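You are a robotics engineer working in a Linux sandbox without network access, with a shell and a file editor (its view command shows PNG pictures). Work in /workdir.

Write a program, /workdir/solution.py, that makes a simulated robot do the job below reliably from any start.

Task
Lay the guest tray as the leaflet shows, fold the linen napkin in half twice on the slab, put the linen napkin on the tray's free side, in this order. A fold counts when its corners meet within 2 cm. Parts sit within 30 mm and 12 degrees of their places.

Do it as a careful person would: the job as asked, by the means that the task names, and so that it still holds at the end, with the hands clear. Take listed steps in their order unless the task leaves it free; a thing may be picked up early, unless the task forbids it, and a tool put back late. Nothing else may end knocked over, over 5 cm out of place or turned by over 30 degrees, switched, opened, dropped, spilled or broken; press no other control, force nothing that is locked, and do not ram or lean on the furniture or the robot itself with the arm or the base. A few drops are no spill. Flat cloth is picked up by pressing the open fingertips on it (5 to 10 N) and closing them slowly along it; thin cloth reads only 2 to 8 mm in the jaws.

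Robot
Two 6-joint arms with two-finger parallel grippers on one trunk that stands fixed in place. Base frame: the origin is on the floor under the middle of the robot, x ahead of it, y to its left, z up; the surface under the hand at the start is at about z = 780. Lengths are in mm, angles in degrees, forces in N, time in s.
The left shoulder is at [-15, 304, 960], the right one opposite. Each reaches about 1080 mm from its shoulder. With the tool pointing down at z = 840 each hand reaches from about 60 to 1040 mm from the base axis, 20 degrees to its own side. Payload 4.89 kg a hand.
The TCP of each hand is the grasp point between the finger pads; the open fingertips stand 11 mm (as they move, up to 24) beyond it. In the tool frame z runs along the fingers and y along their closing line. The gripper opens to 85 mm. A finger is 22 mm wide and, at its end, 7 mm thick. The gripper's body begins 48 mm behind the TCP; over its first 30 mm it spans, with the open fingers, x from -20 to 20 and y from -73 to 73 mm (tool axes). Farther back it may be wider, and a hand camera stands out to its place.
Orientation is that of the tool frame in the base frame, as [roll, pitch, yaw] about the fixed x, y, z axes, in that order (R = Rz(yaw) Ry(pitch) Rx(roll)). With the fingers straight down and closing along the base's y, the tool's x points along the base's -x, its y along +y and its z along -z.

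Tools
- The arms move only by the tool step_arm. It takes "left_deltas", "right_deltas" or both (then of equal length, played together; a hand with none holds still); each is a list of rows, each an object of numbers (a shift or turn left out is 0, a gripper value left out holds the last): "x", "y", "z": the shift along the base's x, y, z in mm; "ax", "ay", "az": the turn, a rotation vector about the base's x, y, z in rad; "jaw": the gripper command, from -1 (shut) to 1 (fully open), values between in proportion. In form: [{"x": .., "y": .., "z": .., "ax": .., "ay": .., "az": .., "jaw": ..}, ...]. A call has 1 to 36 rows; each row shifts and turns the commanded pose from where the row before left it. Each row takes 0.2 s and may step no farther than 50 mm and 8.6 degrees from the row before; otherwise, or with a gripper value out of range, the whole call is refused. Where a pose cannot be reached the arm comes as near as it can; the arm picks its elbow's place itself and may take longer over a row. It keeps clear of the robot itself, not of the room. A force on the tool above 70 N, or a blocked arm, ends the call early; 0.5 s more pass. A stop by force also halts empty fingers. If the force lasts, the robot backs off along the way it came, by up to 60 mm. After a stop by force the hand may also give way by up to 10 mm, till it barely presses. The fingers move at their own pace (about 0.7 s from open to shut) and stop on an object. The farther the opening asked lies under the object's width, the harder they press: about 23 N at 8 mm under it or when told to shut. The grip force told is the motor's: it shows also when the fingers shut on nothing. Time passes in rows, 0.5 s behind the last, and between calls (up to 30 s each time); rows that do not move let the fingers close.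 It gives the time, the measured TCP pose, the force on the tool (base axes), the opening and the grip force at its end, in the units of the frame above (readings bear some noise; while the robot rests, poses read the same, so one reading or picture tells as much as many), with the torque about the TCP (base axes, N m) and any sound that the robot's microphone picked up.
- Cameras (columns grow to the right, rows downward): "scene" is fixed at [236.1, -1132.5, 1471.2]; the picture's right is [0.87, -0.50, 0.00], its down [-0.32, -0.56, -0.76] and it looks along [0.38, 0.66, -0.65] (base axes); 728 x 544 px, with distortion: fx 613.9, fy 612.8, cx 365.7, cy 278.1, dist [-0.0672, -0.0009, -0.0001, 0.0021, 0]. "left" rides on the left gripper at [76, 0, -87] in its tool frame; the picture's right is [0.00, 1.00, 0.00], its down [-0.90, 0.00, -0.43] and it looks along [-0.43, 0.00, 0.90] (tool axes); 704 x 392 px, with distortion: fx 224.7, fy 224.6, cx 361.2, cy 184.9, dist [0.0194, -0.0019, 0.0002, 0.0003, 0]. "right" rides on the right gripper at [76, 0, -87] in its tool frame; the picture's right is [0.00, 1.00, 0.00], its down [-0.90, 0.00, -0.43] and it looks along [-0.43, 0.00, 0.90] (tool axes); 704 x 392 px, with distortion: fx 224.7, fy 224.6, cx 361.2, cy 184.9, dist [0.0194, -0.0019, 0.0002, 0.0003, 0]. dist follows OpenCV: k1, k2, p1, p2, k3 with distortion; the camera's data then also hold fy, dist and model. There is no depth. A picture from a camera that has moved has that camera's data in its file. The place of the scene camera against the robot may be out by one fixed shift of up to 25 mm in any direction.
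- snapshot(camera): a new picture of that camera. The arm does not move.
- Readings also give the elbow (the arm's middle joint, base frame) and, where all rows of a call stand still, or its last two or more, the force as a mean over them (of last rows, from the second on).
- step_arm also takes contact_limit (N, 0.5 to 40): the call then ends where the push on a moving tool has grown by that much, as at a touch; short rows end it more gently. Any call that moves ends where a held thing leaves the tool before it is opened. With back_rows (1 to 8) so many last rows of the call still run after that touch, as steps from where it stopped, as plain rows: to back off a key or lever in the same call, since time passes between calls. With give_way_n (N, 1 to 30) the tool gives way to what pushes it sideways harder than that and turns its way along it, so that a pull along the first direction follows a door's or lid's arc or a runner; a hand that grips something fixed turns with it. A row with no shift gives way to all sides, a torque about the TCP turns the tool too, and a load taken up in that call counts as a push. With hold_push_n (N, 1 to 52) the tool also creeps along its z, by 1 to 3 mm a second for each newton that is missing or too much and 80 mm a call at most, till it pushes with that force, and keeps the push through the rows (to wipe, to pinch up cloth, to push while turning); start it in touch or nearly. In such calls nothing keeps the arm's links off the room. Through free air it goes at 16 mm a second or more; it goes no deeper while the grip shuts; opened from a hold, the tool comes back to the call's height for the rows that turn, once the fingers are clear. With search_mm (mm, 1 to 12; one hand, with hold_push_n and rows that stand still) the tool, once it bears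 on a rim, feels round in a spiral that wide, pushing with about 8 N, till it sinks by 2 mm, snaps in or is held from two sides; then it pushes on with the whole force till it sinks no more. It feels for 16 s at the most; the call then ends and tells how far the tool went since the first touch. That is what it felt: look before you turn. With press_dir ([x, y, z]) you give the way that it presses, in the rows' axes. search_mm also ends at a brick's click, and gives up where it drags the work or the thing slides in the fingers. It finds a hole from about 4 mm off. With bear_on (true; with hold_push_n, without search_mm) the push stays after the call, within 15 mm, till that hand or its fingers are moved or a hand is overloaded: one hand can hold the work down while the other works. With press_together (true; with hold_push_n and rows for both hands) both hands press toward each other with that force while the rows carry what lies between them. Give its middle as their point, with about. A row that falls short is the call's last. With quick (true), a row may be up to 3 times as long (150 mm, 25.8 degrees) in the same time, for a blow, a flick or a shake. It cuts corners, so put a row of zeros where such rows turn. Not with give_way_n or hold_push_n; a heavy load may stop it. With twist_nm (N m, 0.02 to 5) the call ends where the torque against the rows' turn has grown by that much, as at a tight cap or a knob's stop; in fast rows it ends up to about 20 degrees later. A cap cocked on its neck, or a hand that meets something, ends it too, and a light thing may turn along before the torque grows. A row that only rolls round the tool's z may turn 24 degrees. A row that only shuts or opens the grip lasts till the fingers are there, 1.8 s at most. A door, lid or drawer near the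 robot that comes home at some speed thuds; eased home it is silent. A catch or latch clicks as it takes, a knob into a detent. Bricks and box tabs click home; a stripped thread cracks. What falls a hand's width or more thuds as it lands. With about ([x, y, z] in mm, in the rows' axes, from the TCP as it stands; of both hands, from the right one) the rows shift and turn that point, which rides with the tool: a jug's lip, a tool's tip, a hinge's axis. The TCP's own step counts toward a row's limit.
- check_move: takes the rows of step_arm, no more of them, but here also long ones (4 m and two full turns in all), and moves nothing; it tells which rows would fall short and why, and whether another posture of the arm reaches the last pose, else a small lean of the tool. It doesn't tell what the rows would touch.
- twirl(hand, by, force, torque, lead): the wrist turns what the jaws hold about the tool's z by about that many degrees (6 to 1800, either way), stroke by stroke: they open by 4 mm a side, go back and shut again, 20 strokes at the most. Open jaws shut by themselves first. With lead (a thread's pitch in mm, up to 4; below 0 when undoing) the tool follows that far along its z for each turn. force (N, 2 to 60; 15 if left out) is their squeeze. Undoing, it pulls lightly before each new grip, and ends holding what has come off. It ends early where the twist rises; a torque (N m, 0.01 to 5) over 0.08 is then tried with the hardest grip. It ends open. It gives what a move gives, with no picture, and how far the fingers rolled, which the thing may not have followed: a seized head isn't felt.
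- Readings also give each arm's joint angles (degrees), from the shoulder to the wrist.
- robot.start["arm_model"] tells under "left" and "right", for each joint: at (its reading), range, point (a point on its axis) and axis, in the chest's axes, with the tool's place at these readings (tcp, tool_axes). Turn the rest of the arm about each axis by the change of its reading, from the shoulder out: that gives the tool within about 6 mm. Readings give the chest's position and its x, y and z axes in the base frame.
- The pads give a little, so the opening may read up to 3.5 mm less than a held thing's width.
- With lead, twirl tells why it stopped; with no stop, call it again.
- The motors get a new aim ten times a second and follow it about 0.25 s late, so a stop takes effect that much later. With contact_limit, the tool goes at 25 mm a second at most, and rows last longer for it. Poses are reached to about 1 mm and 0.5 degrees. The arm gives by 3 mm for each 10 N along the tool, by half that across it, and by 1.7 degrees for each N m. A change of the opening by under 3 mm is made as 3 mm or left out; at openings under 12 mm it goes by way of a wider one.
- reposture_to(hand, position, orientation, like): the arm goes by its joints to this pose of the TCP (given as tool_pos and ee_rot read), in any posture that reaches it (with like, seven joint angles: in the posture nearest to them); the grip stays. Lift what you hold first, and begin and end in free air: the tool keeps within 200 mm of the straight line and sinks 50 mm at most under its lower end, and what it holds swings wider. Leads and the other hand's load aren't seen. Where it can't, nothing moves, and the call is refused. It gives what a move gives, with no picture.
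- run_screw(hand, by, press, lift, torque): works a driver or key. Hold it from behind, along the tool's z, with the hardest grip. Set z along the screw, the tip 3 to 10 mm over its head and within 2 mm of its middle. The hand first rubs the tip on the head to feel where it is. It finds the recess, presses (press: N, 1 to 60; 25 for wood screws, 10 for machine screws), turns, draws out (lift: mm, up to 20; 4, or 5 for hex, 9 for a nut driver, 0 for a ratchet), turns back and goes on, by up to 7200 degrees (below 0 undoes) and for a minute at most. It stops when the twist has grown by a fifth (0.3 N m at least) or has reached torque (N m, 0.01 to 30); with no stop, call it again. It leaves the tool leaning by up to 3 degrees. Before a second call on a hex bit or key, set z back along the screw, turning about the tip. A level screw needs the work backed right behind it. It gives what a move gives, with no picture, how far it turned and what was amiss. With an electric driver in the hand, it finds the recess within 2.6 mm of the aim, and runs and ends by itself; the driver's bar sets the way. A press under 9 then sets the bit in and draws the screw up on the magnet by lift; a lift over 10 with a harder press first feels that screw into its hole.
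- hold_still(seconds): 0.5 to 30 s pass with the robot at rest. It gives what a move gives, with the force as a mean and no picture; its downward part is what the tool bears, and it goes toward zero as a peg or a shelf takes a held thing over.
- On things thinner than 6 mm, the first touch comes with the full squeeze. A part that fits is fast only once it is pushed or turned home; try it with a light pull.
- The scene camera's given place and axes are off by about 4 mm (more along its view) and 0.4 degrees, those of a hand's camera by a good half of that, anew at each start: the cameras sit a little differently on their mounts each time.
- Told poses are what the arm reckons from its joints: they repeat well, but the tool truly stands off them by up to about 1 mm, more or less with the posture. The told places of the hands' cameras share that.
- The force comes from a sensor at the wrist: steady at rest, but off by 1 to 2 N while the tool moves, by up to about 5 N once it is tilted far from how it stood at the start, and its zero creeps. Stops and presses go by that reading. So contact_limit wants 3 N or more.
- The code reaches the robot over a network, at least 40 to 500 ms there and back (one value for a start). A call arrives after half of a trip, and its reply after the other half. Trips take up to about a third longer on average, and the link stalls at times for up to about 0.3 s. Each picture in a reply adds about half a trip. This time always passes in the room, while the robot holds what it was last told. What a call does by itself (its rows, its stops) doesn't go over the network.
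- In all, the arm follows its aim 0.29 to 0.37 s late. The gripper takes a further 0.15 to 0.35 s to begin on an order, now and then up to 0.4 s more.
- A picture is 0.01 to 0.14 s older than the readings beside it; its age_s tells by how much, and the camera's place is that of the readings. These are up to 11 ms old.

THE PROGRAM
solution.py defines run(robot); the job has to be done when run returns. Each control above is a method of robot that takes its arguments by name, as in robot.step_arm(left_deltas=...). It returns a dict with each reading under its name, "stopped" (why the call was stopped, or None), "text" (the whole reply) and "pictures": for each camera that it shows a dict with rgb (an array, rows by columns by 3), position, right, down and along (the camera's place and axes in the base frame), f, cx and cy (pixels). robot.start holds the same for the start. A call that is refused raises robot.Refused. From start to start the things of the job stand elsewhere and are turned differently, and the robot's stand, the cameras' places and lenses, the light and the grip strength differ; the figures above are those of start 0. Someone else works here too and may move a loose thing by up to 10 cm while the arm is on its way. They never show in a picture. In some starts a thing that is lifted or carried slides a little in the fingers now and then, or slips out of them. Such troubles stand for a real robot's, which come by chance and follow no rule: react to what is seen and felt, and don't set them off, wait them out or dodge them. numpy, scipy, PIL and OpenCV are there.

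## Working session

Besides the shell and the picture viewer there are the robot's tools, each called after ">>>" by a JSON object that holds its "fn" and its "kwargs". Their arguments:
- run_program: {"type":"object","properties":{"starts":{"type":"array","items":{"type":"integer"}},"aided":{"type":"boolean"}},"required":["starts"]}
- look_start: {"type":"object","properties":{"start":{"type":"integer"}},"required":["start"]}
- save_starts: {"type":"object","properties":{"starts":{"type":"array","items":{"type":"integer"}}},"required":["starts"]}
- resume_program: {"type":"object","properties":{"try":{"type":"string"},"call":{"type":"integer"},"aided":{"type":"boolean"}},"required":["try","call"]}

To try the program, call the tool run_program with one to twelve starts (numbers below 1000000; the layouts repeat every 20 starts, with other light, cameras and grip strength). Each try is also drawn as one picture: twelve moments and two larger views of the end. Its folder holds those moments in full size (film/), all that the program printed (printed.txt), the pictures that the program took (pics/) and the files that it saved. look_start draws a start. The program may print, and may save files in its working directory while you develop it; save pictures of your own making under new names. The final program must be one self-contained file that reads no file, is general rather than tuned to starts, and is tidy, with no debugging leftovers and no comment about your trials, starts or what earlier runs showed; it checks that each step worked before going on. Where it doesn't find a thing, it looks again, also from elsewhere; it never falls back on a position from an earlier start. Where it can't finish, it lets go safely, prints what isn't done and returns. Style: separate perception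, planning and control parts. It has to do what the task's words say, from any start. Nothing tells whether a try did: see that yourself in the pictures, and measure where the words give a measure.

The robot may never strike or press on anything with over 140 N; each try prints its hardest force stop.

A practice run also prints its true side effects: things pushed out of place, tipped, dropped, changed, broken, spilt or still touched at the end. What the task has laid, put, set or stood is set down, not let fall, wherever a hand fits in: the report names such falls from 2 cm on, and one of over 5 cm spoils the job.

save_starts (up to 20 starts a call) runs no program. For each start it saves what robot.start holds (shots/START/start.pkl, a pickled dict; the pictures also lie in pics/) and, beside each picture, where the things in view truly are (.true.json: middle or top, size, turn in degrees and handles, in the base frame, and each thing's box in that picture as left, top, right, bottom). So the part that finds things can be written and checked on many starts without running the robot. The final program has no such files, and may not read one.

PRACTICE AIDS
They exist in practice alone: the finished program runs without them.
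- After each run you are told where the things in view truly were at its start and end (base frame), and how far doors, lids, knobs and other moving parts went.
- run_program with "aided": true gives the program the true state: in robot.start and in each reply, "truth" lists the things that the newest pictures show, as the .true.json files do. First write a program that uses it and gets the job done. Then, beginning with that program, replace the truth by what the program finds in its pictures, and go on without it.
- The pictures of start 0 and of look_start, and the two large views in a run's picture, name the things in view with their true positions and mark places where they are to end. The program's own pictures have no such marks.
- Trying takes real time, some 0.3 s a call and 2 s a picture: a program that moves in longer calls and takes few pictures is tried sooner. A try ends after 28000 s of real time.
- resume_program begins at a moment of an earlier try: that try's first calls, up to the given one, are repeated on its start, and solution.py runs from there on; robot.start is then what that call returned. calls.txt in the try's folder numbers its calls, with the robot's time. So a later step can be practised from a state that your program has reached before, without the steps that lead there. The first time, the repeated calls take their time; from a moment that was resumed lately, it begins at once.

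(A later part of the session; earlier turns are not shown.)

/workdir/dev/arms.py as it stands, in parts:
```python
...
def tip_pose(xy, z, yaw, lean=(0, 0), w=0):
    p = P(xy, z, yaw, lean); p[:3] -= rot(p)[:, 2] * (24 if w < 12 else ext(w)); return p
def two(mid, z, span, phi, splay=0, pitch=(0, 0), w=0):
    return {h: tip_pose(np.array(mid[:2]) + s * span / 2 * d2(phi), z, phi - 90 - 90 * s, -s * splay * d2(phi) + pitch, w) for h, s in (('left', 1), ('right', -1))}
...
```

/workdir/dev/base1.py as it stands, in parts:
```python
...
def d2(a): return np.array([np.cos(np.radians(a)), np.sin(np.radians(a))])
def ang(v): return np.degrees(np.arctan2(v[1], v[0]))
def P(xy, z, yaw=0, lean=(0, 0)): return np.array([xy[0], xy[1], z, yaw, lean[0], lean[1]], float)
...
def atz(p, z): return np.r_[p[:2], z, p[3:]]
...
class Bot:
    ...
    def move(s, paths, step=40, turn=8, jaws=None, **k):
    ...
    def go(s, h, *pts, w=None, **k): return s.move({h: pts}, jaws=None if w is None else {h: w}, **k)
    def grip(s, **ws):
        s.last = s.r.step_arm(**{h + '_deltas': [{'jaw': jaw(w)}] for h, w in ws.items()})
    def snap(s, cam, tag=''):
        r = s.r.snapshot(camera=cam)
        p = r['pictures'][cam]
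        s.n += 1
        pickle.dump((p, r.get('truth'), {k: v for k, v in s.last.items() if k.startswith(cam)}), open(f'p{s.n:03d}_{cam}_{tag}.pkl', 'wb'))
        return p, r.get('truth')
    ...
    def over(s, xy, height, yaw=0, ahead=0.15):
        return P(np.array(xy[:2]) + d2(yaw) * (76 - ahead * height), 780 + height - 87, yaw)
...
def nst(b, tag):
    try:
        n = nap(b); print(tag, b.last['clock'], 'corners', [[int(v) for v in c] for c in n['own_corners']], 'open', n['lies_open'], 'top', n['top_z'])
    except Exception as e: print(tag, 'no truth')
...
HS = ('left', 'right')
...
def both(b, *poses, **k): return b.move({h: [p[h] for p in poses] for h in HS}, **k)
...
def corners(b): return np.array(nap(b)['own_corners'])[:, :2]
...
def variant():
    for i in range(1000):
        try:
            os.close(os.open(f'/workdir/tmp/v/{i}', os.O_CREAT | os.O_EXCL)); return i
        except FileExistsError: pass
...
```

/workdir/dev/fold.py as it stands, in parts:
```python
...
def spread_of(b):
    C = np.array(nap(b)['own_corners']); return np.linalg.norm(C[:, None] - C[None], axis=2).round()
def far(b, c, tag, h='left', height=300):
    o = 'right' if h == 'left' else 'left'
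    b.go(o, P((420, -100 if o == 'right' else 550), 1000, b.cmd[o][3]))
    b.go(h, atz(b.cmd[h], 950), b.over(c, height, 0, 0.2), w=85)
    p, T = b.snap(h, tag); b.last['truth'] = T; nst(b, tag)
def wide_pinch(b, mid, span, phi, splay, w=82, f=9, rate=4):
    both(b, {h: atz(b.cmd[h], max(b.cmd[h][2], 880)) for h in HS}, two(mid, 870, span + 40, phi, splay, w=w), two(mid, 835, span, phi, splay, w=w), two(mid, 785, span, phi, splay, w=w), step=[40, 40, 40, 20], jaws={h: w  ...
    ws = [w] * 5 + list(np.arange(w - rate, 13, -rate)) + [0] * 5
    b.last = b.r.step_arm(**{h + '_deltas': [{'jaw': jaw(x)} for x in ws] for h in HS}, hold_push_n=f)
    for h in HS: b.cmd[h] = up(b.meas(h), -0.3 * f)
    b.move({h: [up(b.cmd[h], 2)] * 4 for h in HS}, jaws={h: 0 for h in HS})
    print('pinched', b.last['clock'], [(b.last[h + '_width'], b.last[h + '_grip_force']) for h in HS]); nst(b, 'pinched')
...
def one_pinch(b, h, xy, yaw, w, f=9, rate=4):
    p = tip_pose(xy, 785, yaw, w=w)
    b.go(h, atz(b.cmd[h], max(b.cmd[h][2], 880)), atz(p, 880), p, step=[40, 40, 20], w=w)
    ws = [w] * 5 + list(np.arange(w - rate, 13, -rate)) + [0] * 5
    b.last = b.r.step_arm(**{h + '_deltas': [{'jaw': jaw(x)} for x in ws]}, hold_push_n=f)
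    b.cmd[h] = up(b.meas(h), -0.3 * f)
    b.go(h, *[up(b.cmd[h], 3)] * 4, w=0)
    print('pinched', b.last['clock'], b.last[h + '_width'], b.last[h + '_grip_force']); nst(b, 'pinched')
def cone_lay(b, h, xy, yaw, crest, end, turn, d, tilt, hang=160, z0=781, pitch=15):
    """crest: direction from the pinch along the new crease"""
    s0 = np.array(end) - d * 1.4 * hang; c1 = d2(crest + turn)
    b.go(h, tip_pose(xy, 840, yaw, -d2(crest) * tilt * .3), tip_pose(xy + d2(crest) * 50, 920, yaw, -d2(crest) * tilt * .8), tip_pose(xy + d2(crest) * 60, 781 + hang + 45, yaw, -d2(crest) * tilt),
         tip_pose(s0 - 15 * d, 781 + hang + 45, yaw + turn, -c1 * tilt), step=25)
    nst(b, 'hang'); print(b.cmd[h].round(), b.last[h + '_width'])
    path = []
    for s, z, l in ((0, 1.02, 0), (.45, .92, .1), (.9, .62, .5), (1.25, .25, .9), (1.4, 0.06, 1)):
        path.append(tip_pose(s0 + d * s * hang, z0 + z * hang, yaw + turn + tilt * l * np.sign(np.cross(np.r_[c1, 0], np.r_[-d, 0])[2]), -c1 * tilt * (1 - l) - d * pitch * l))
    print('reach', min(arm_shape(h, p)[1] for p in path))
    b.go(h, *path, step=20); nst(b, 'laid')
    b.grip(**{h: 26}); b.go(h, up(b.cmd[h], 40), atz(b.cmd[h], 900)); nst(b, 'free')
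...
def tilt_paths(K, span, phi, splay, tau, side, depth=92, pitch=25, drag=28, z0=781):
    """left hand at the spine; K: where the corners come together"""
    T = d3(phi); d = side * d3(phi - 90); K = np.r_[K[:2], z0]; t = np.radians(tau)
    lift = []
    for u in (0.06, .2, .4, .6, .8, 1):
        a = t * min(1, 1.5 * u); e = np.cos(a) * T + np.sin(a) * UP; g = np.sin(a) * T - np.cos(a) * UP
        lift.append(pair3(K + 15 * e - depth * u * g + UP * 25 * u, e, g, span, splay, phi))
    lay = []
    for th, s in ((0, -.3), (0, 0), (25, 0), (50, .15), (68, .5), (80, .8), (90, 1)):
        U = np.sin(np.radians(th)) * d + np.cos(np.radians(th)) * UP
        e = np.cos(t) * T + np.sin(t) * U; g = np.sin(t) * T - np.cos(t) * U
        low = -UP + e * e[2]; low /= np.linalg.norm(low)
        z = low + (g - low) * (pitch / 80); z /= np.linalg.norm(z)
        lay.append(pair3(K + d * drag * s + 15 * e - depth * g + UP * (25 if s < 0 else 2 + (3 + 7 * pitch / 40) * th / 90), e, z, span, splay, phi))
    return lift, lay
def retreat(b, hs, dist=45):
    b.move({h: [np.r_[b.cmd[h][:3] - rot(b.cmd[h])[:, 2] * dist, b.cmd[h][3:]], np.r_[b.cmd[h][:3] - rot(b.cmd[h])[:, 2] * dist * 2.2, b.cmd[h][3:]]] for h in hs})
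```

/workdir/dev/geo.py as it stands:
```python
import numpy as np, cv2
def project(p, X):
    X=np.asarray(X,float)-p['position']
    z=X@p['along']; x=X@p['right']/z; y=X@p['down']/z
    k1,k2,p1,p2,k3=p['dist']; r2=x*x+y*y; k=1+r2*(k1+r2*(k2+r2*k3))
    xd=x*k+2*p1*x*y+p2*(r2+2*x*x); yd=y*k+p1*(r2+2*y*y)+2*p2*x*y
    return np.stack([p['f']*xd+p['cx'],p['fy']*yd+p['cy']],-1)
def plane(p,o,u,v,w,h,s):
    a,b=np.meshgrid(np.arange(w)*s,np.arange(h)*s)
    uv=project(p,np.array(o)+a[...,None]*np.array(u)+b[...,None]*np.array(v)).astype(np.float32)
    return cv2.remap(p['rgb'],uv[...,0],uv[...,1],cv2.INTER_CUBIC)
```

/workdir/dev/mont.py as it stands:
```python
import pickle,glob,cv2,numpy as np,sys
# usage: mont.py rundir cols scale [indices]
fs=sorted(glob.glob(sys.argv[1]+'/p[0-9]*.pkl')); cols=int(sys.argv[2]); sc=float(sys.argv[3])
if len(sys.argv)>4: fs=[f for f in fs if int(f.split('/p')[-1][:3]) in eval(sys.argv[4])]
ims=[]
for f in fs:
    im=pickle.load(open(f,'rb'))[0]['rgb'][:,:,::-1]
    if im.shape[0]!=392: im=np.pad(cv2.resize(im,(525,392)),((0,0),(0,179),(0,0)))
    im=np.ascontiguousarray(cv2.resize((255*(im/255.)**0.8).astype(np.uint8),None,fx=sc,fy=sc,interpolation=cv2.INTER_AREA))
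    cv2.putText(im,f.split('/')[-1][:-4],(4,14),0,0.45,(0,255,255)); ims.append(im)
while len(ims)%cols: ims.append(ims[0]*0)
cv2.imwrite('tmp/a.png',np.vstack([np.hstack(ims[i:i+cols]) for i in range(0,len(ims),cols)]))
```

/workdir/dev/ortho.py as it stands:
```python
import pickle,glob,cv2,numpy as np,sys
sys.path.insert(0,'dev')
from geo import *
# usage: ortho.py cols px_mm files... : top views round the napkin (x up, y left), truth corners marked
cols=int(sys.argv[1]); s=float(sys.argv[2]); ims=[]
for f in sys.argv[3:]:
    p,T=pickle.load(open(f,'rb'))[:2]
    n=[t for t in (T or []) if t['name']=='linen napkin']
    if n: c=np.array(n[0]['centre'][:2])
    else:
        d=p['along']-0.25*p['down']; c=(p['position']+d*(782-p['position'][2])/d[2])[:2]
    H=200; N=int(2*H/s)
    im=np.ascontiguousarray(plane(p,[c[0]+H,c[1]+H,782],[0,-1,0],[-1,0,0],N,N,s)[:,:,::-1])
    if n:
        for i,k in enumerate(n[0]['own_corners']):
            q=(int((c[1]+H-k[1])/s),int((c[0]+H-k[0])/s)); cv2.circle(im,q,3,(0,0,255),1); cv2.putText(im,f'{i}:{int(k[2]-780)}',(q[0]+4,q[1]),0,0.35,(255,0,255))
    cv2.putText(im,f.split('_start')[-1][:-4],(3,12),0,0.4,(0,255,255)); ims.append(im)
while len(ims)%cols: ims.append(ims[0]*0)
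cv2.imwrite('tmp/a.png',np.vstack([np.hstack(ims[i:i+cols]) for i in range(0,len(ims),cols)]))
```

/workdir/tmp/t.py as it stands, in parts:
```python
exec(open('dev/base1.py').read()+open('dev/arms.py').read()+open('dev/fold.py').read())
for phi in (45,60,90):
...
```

View /workdir/tmp/a.png

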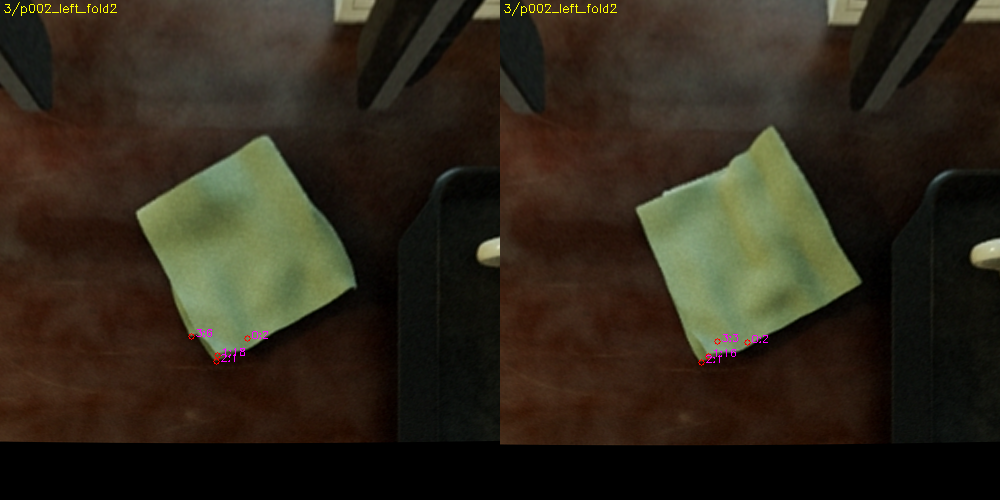

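```bash
cd /workdir; python3 - <<'E'
s=open('dev/fold.py').read()
s=s.replace("for th, s in ((0, -.3), (0, 0), (25, 0), (50, .15), (68, .5), (80, .8), (90, 1)):","for th, s in ((0, -.3), (0, 0), (22, .25), (45, .5), (65, .7), (80, .88), (90, 1)):")
s=s.replace("def cone_lay(b, h, xy, yaw, crest, end, turn, d, tilt, hang=160, z0=781, pitch=15):","def cone_lay(b, h, xy, yaw, crest, end, turn, d, tilt, hang=160, z0=781, pitch=15, extra=0):")
s=s.replace("s0 = np.array(end) - d * 1.4 * hang; c1","s0 = np.array(end) - d * (1.4 * hang + extra); c1")
s=s.replace("path.append(tip_pose(s0 + d * s * hang,","path.append(tip_pose(s0 + d * (s * hang + extra * min(1, s / .9)),")
open('dev/fold.py','w').write(s)
E
cat > dev/c2.py <<'E'
def run(robot):
    b = Bot(robot); v = variant(); print('variant', v)
    b.last['truth'] = b.snap('left', 'flat')[1]
    C = corners(b); e = d2(100); L = C[np.argsort(C @ e)]; A, B = L[:2].mean(0), L[2:].mean(0)
    phi = ang(B - A) - 90; mid = (A + B) / 2 + d2(phi) * 66
    if v == 0:
        w, tau = 60, 45
        wide_pinch(b, mid, 100, phi, 11, w=w)
        K = np.array([440, 170.]); m1 = K + d2(75) * 65
        both(b, *[two(mid + (m1 - mid) * t, 786, 100, phi + (75 - phi) * t, 11) for t in (0, .25, .5, .75, 1)], step=20); nst(b, 'turned')
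        lift, lay = tilt_paths(K, 100, 75, 11, tau, 1, depth=130 - w / 2 + 3, drag=110)
        both(b, *lift, lay[0], step=20); nst(b, 'hang')
        both(b, *lay[1:3], step=20); nst(b, 'swept')
        both(b, *lay[3:], step=20); nst(b, 'laid')
        b.grip(left=26, right=26); retreat(b, HS); nst(b, 'free')
    else:
        sp = (A + B) / 2 + d2(phi) * 122
        one_pinch(b, 'left', sp, phi, 82)
        cone_lay(b, 'left', sp, phi, phi + 180, (560, 60), -phi, np.array([0, -1.]), 35, extra=70)
    far(b, (590, 150), 'fold2'); print(spread_of(b))
E
cat dev/base1.py dev/arms.py dev/fold.py dev/c2.py > solution.py; rm -f tmp/v/*
```

```text
(no output)
```

>>> {"fn": "resume_program", "kwargs": {"try": "023_start3", "call": 135, "aided": true}}

```text
start 3: the program ran to its end; ended at 394 s after 13 calls; force stops 0; side effects: none; picture: runs/038_start3/film.png
truly, at the start (base frame, mm): guest tray middle [500.0, -210.0, 792.0], turned -90.0 degrees; teacup middle [754.0, -524.0, 811.0], turned -20.0 degrees; teacup middle [637.0, 139.0, 811.0], turned -175.0 degrees; creamer middle [724.0, -338.0, 813.0], turned -72.0 degrees; tea saucer middle [464.0, 150.0, 791.0], turned -92.0 degrees; wrapped tea cake middle [693.0, -261.0, 791.0], turned -104.0 degrees; wrapped rice cake middle [705.0, -176.0, 791.0], turned -112.0 degrees; linen napkin middle [424.0, -621.0, 797.0], its own corners [[438.0, -617.0, 781.0], [397.0, -699.0, 781.0], [471.0, -711.0, 781.0], [480.0, -490.0, 781.0]], 34% lying open; slab top [820.0, -100.0, 780.0], turned -90.0 degrees; tray's free side top [452.0, -125.0, 782.0], turned -90.0 degrees; leaflet middle [881.0, -160.0, 913.0], turned -88.0 degrees; tower post middle [580.0, -840.0, 894.0], turned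 -90.0 degrees
truly, at the end (base frame, mm): guest tray middle [500.0, -210.0, 792.0], turned -90.0 degrees; teacup middle [581.0, -229.0, 814.0], turned 91.0 degrees; teacup middle [581.0, -101.0, 814.0], turned 90.0 degrees; creamer middle [593.0, -341.0, 816.0], turned -91.0 degrees; tea saucer middle [447.0, -299.0, 794.0], turned -93.0 degrees; wrapped tea cake middle [447.0, -299.0, 800.0], turned -90.0 degrees; wrapped rice cake middle [446.0, -298.0, 822.0], turned -90.0 degrees; linen napkin middle [625.0, 116.0, 785.0], its own corners [[542.0, 108.0, 784.0], [542.0, 128.0, 800.0], [535.0, 142.0, 784.0], [557.0, 160.0, 794.0]], 26% lying open; slab top [820.0, -100.0, 780.0], turned -90.0 degrees; tray's free side top [452.0, -125.0, 782.0], turned -90.0 degrees; leaflet middle [881.0, -160.0, 913.0], turned -88.0 degrees
variant 0
pinched 370.1 [(2.6, 28.8), (7.6, 3.9)]
pinched 370.1 corners [[479, 72, 786], [444, 286, 795], [438, 290, 781], [488, 66, 781]] open 0.42 top 807.0
turned 373.5 corners [[543, 144, 785], [341, 202, 794], [329, 207, 781], [553, 150, 781]] open 0.41 top 809.0
hang 377.3 corners [[422, 170, 800], [384, 181, 804], [410, 185, 794], [424, 199, 800]] open 0.1 top 982.0
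swept 379.8 corners [[499, 144, 781], [473, 163, 781], [485, 173, 781], [514, 183, 781]] open 0.11 top 949.0
laid 383.4 corners [[542, 115, 783], [543, 134, 800], [536, 149, 786], [559, 167, 794]] open 0.24 top 811.0
free 386.6 corners [[542, 108, 784], [542, 128, 800], [535, 142, 784], [557, 160, 794]] open 0.26 top 812.0
fold2 393.9 corners [[542, 108, 784], [542, 128, 800], [535, 142, 784], [557, 160, 794]] open 0.26 top 812.0
[[ 0. 26. 35. 55.]
 [26.  0. 22. 36.]
 [35. 22.  0. 30.]
 [55. 36. 30.  0.]]
```

>>> {"fn": "resume_program", "kwargs": {"try": "023_start3", "call": 135, "aided": true}}

```text
start 3: the program ran to its end; ended at 376 s after 11 calls; force stops 0; side effects: none; picture: runs/039_start3/film.png
truly, at the start (base frame, mm): guest tray middle [500.0, -210.0, 792.0], turned -90.0 degrees; teacup middle [754.0, -524.0, 811.0], turned -20.0 degrees; teacup middle [637.0, 139.0, 811.0], turned -175.0 degrees; creamer middle [724.0, -338.0, 813.0], turned -72.0 degrees; tea saucer middle [464.0, 150.0, 791.0], turned -92.0 degrees; wrapped tea cake middle [693.0, -261.0, 791.0], turned -104.0 degrees; wrapped rice cake middle [705.0, -176.0, 791.0], turned -112.0 degrees; linen napkin middle [424.0, -621.0, 797.0], its own corners [[438.0, -617.0, 781.0], [397.0, -699.0, 781.0], [471.0, -711.0, 781.0], [480.0, -490.0, 781.0]], 34% lying open; slab top [820.0, -100.0, 780.0], turned -90.0 degrees; tray's free side top [452.0, -125.0, 782.0], turned -90.0 degrees; leaflet middle [881.0, -160.0, 913.0], turned -88.0 degrees; tower post middle [580.0, -840.0, 894.0], turned -90.0 degrees
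truly, at the end (base frame, mm): guest tray middle [500.0, -210.0, 792.0], turned -90.0 degrees; teacup middle [581.0, -229.0, 814.0], turned 91.0 degrees; teacup middle [581.0, -101.0, 814.0], turned 90.0 degrees; creamer middle [593.0, -341.0, 816.0], turned -91.0 degrees; tea saucer middle [447.0, -299.0, 794.0], turned -93.0 degrees; linen napkin middle [534.0, 128.0, 783.0], its own corners [[503.0, 213.0, 782.0], [524.0, 207.0, 798.0], [526.0, 216.0, 784.0], [514.0, 213.0, 796.0]], 27% lying open; slab top [820.0, -100.0, 780.0], turned -90.0 degrees; tray's free side top [452.0, -125.0, 782.0], turned -90.0 degrees; leaflet middle [881.0, -160.0, 913.0], turned -88.0 degrees
variant 1
pinched 360.5 10.6 26.7
pinched 360.5 corners [[498, 64, 784], [464, 302, 794], [460, 306, 781], [501, 63, 784]] open 0.42 top 809.0
hang 364.9 corners [[516, 364, 824], [528, 402, 838], [528, 377, 827], [523, 369, 823]] open 0.11 top 1009.0
[ 546.  369. 1006.    0.   35.   -0.] 10.6
reach 34.79780125585802
laid 370.1 corners [[503, 213, 782], [526, 209, 798], [528, 218, 783], [514, 213, 796]] open 0.25 top 818.0
free 372.8 corners [[503, 213, 782], [524, 207, 798], [526, 216, 784], [514, 213, 796]] open 0.27 top 798.0
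fold2 376.0 corners [[503, 213, 782], [524, 207, 798], [526, 216, 784], [514, 213, 796]] open 0.27 top 798.0
[[ 0. 27. 23. 18.]
 [27.  0. 17. 12.]
 [23. 17.  0. 17.]
 [18. 12. 17.  0.]]
```

```bash
cd /workdir; python3 dev/ortho.py 2 0.8 runs/038*/p002* runs/039*/p002*
```

```text
(no output)
```

View /workdir/tmp/a.png

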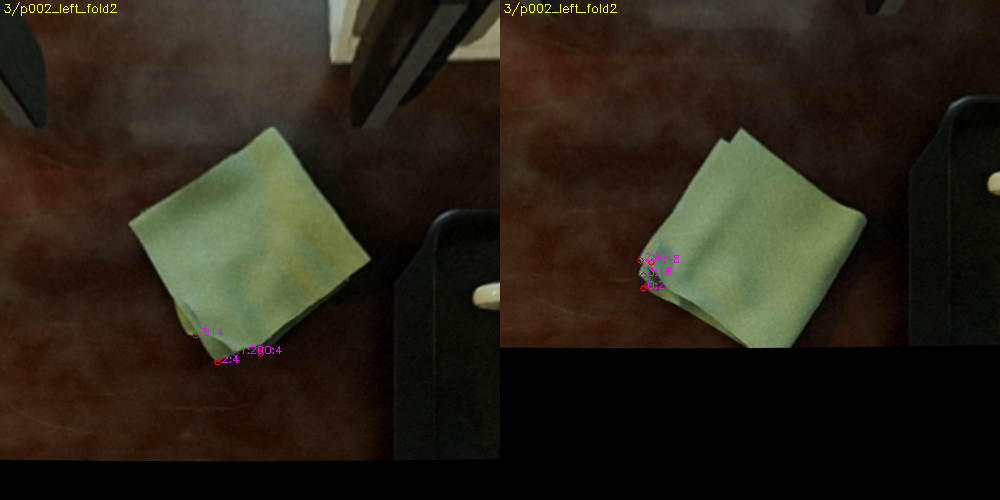

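```bash
cd /workdir
cat > tmp/t.py <<'E'
import pickle,cv2,numpy as np,sys
sys.path.insert(0,'dev')
from geo import *
import json,glob
ims=[]
for s in range(20):
    st=pickle.load(open(f'shots/{s}/start.pkl','rb'))
    T=json.load(open(glob.glob(f'shots/{s}/pics/*scene*.true.json')[0]))
    n=[t for t in T if t['name']=='linen napkin']
    p=st['pictures']['scene']
    if not n: ims.append(np.zeros((280,280,3),np.uint8)); continue
    c=np.array(n[0]['centre'][:2]); H=175; sc=1.25; N=int(2*H/sc)
    im=np.ascontiguousarray(plane(p,[c[0]+H,c[1]+H,790],[0,-1,0],[-1,0,0],N,N,sc)[:,:,::-1])
    for i,k in enumerate(n[0]['own_corners']):
        q=(int((c[1]+H-k[1])/sc),int((c[0]+H-k[0])/sc)); cv2.circle(im,q,3,(0,0,255),1); cv2.putText(im,f'{i}:{int(k[2]-780)}',(q[0]+4,q[1]),0,0.35,(255,0,255))
    cv2.putText(im,f"{s} {c.astype(int).tolist()} o{n[0]['lies_open']} t{int(n[0]['top_z']-780)}",(3,12),0,0.4,(0,255,255)); ims.append(im)
cv2.imwrite('tmp/a.png',np.vstack([np.hstack(ims[i:i+5]) for i in range(0,20,5)]))
E
python3 tmp/t.py
```

```text
Traceback (most recent call last):
  File "/workdir/tmp/t.py", line 9, in <module>
    n=[t for t in T if t['name']=='linen napkin']
                       ~^^^^^^^^
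TypeError: string indices must be integers, not 'str'
```

View /workdir/tmp/a.png

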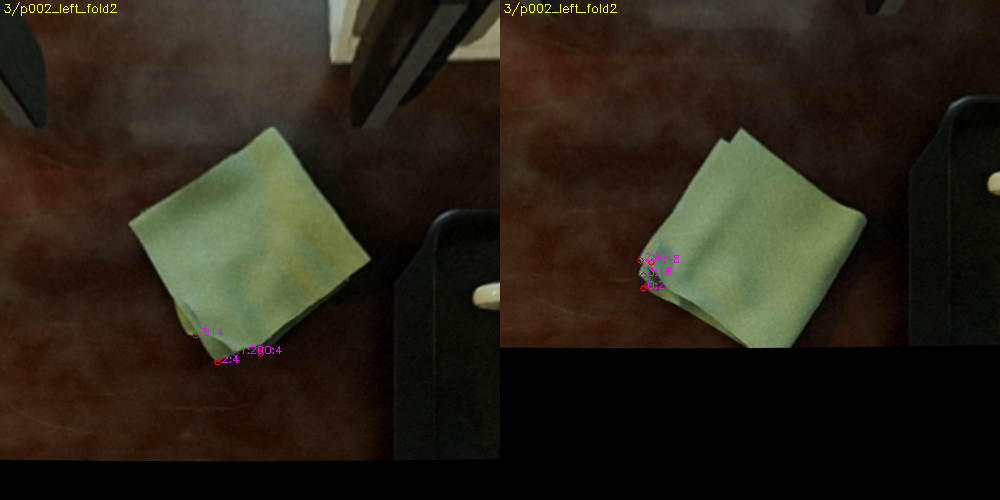

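```bash
cd /workdir; sed -i "s/    n=\[t for t in T if/    T=T['things']\n    n=[t for t in T if/" tmp/t.py; python3 tmp/t.py
```

```text
(no output)
```

View /workdir/tmp/a.png

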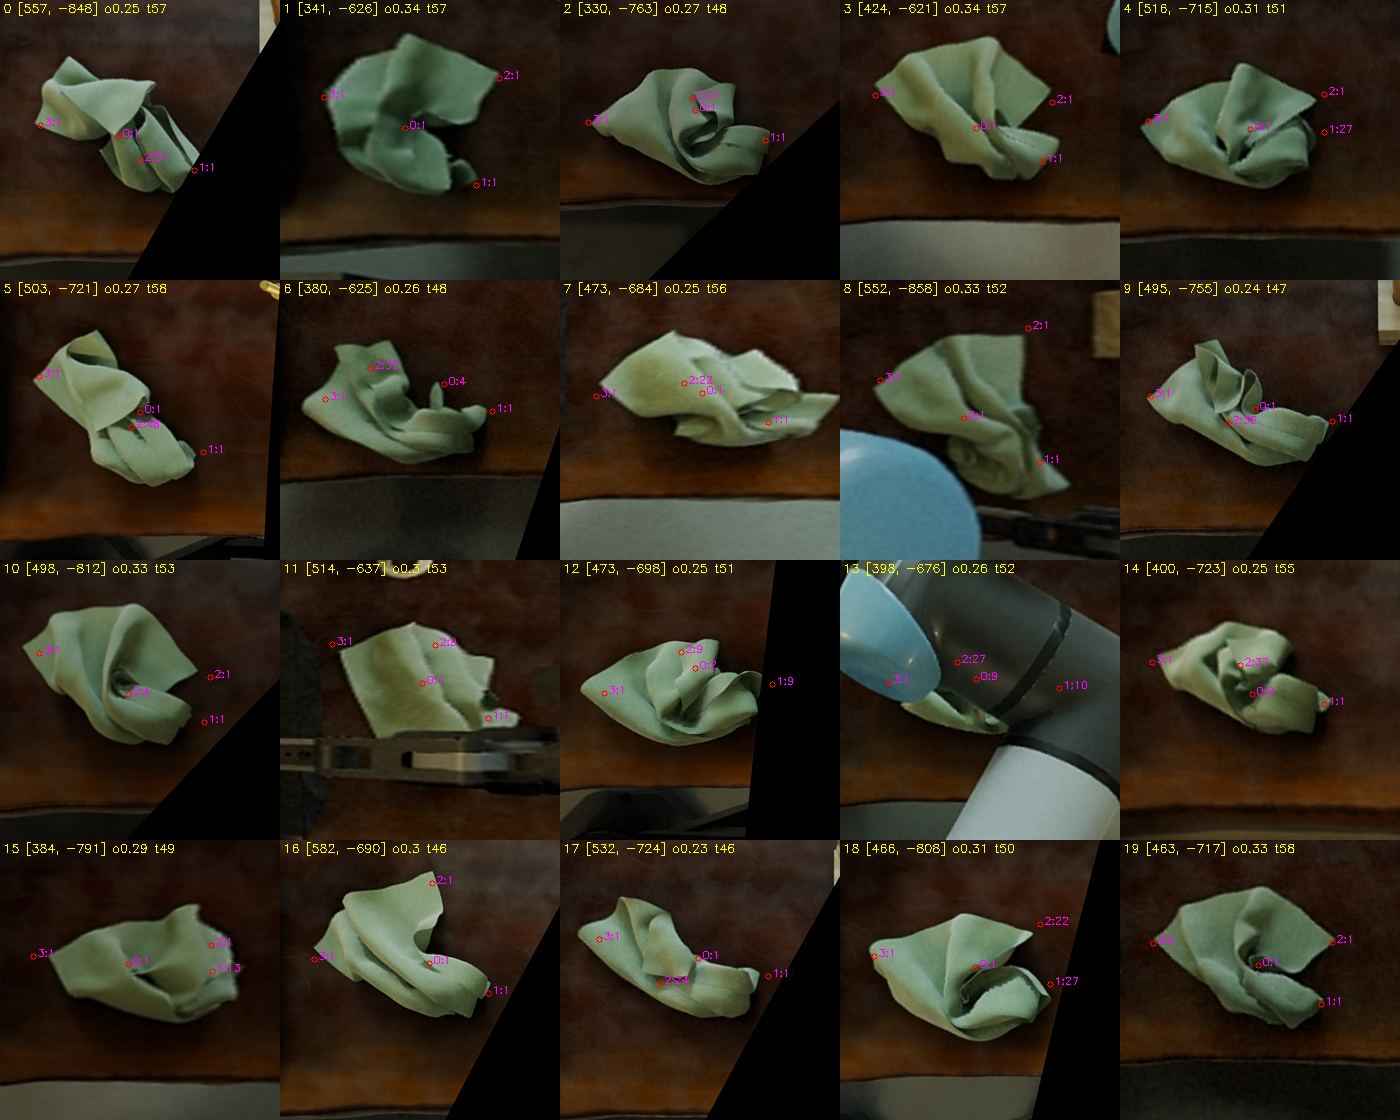

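```bash
cd /workdir
ls runs/006_start1 runs/003_start3; python3 dev/mont.py runs/006_start1 3 0.75 "range(1,13)"
```

```text
runs/003_start3:
calls.txt
film
film.png
p001_leaf.pkl
p002_leaf.pkl
p003_leaf.pkl
p004_leaf.pkl
p005_guest_tray.pkl
p006_teacup.pkl
p007_teacup.pkl
p008_creamer.pkl
p009_tea_saucer.pkl
p010_wrapped_tea_cake.pkl
p011_linen_napkin.pkl
pics
printed.txt
solution.py

runs/006_start1:
calls.txt
film
film.png
p001_right_survey.pkl
p002_right_survey.pkl
p003_right_survey.pkl
p004_right_tray.pkl
p005_right_pre_teacup.pkl
p006_right_pre_teacup.pkl
p007_right_pre_teacup.pkl
p008_right_pre_creamer.pkl
p009_left_pre_tea_saucer.pkl
p010_right_saucer.pkl
p011_right_pre_wrapped_tea_cake.pkl
p012_right_pre_wrapped_rice_cake.pkl
p013_right_tray.pkl
pics
printed.txt
solution.py
```

View /workdir/tmp/a.png

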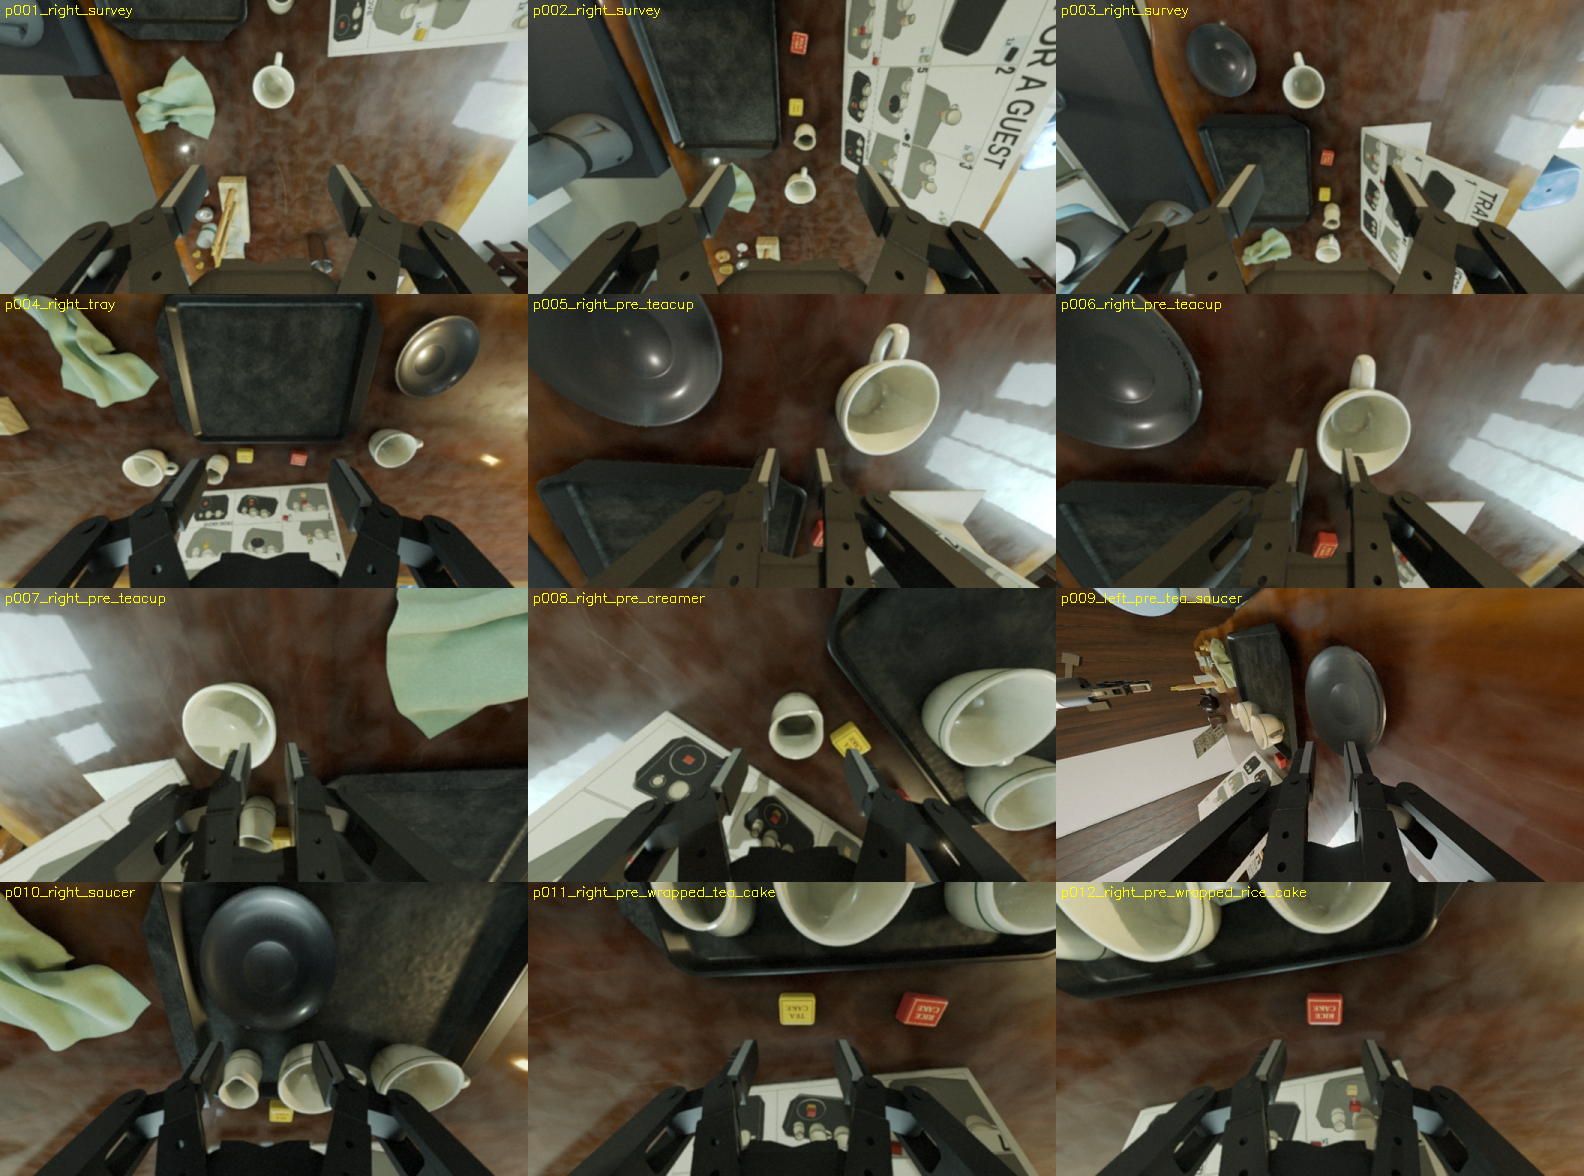

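```bash
cd /workdir; cat > dev/d1.py <<'E'
def run(robot):
    b = Bot(robot); T = {}
    def look(tag, h='right'):
        for t in b.snap(h, tag)[1]: T.setdefault(t['name'], []).append(t) if all(np.linalg.norm(np.subtract(t.get('centre', [0]), u.get('centre', [0]))) > 110 for u in T.get(t['name'], [])) else None
    b.move({'left': [P((400, 500), 1100)], 'right': [atz(b.cmd['right'], 1143), b.over((580, -720), 450, -90, 0.2)]})
    look('survey')
    for y in (-380, -40):
        b.go('right', b.over((580, y), 450, -90, 0.2)); look('survey')
    tr = np.array(T['guest tray'][0]['centre'])
    b.go('right', b.over(tr, 400, 0, 0.17)); look('tray')
    b.go('right', P(tr[:2] + [90, 20], 1120, 0, (45, 0))); look('leaflet')
    for name, hgt in (('tea saucer', 260), ('teacup', 260), ('wrapped rice cake', 230), ('creamer', 230), ('linen napkin', 340)):
        for t in sorted(T[name], key=lambda t: -t['centre'][1]):
            p = b.over(t['centre'], hgt, 0, 0.3 if name != 'linen napkin' else 0.15)
            if name == 'tea saucer' and p[0] < 330: p[0] = 330
            b.go('right', atz(b.cmd['right'], max(1000, b.cmd['right'][2])), atz(p, max(1000, p[2])), p); look(name.replace(' ', '_'))
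    b.go('right', atz(b.cmd['right'], 1100), P((400, -500), 1100))
    b.go('left', b.over((560, tr[1] + 420), 420, 0, 0.17)); look('work', 'left')
E
cat dev/base1.py dev/d1.py > solution.py
```

```text
(no output)
```

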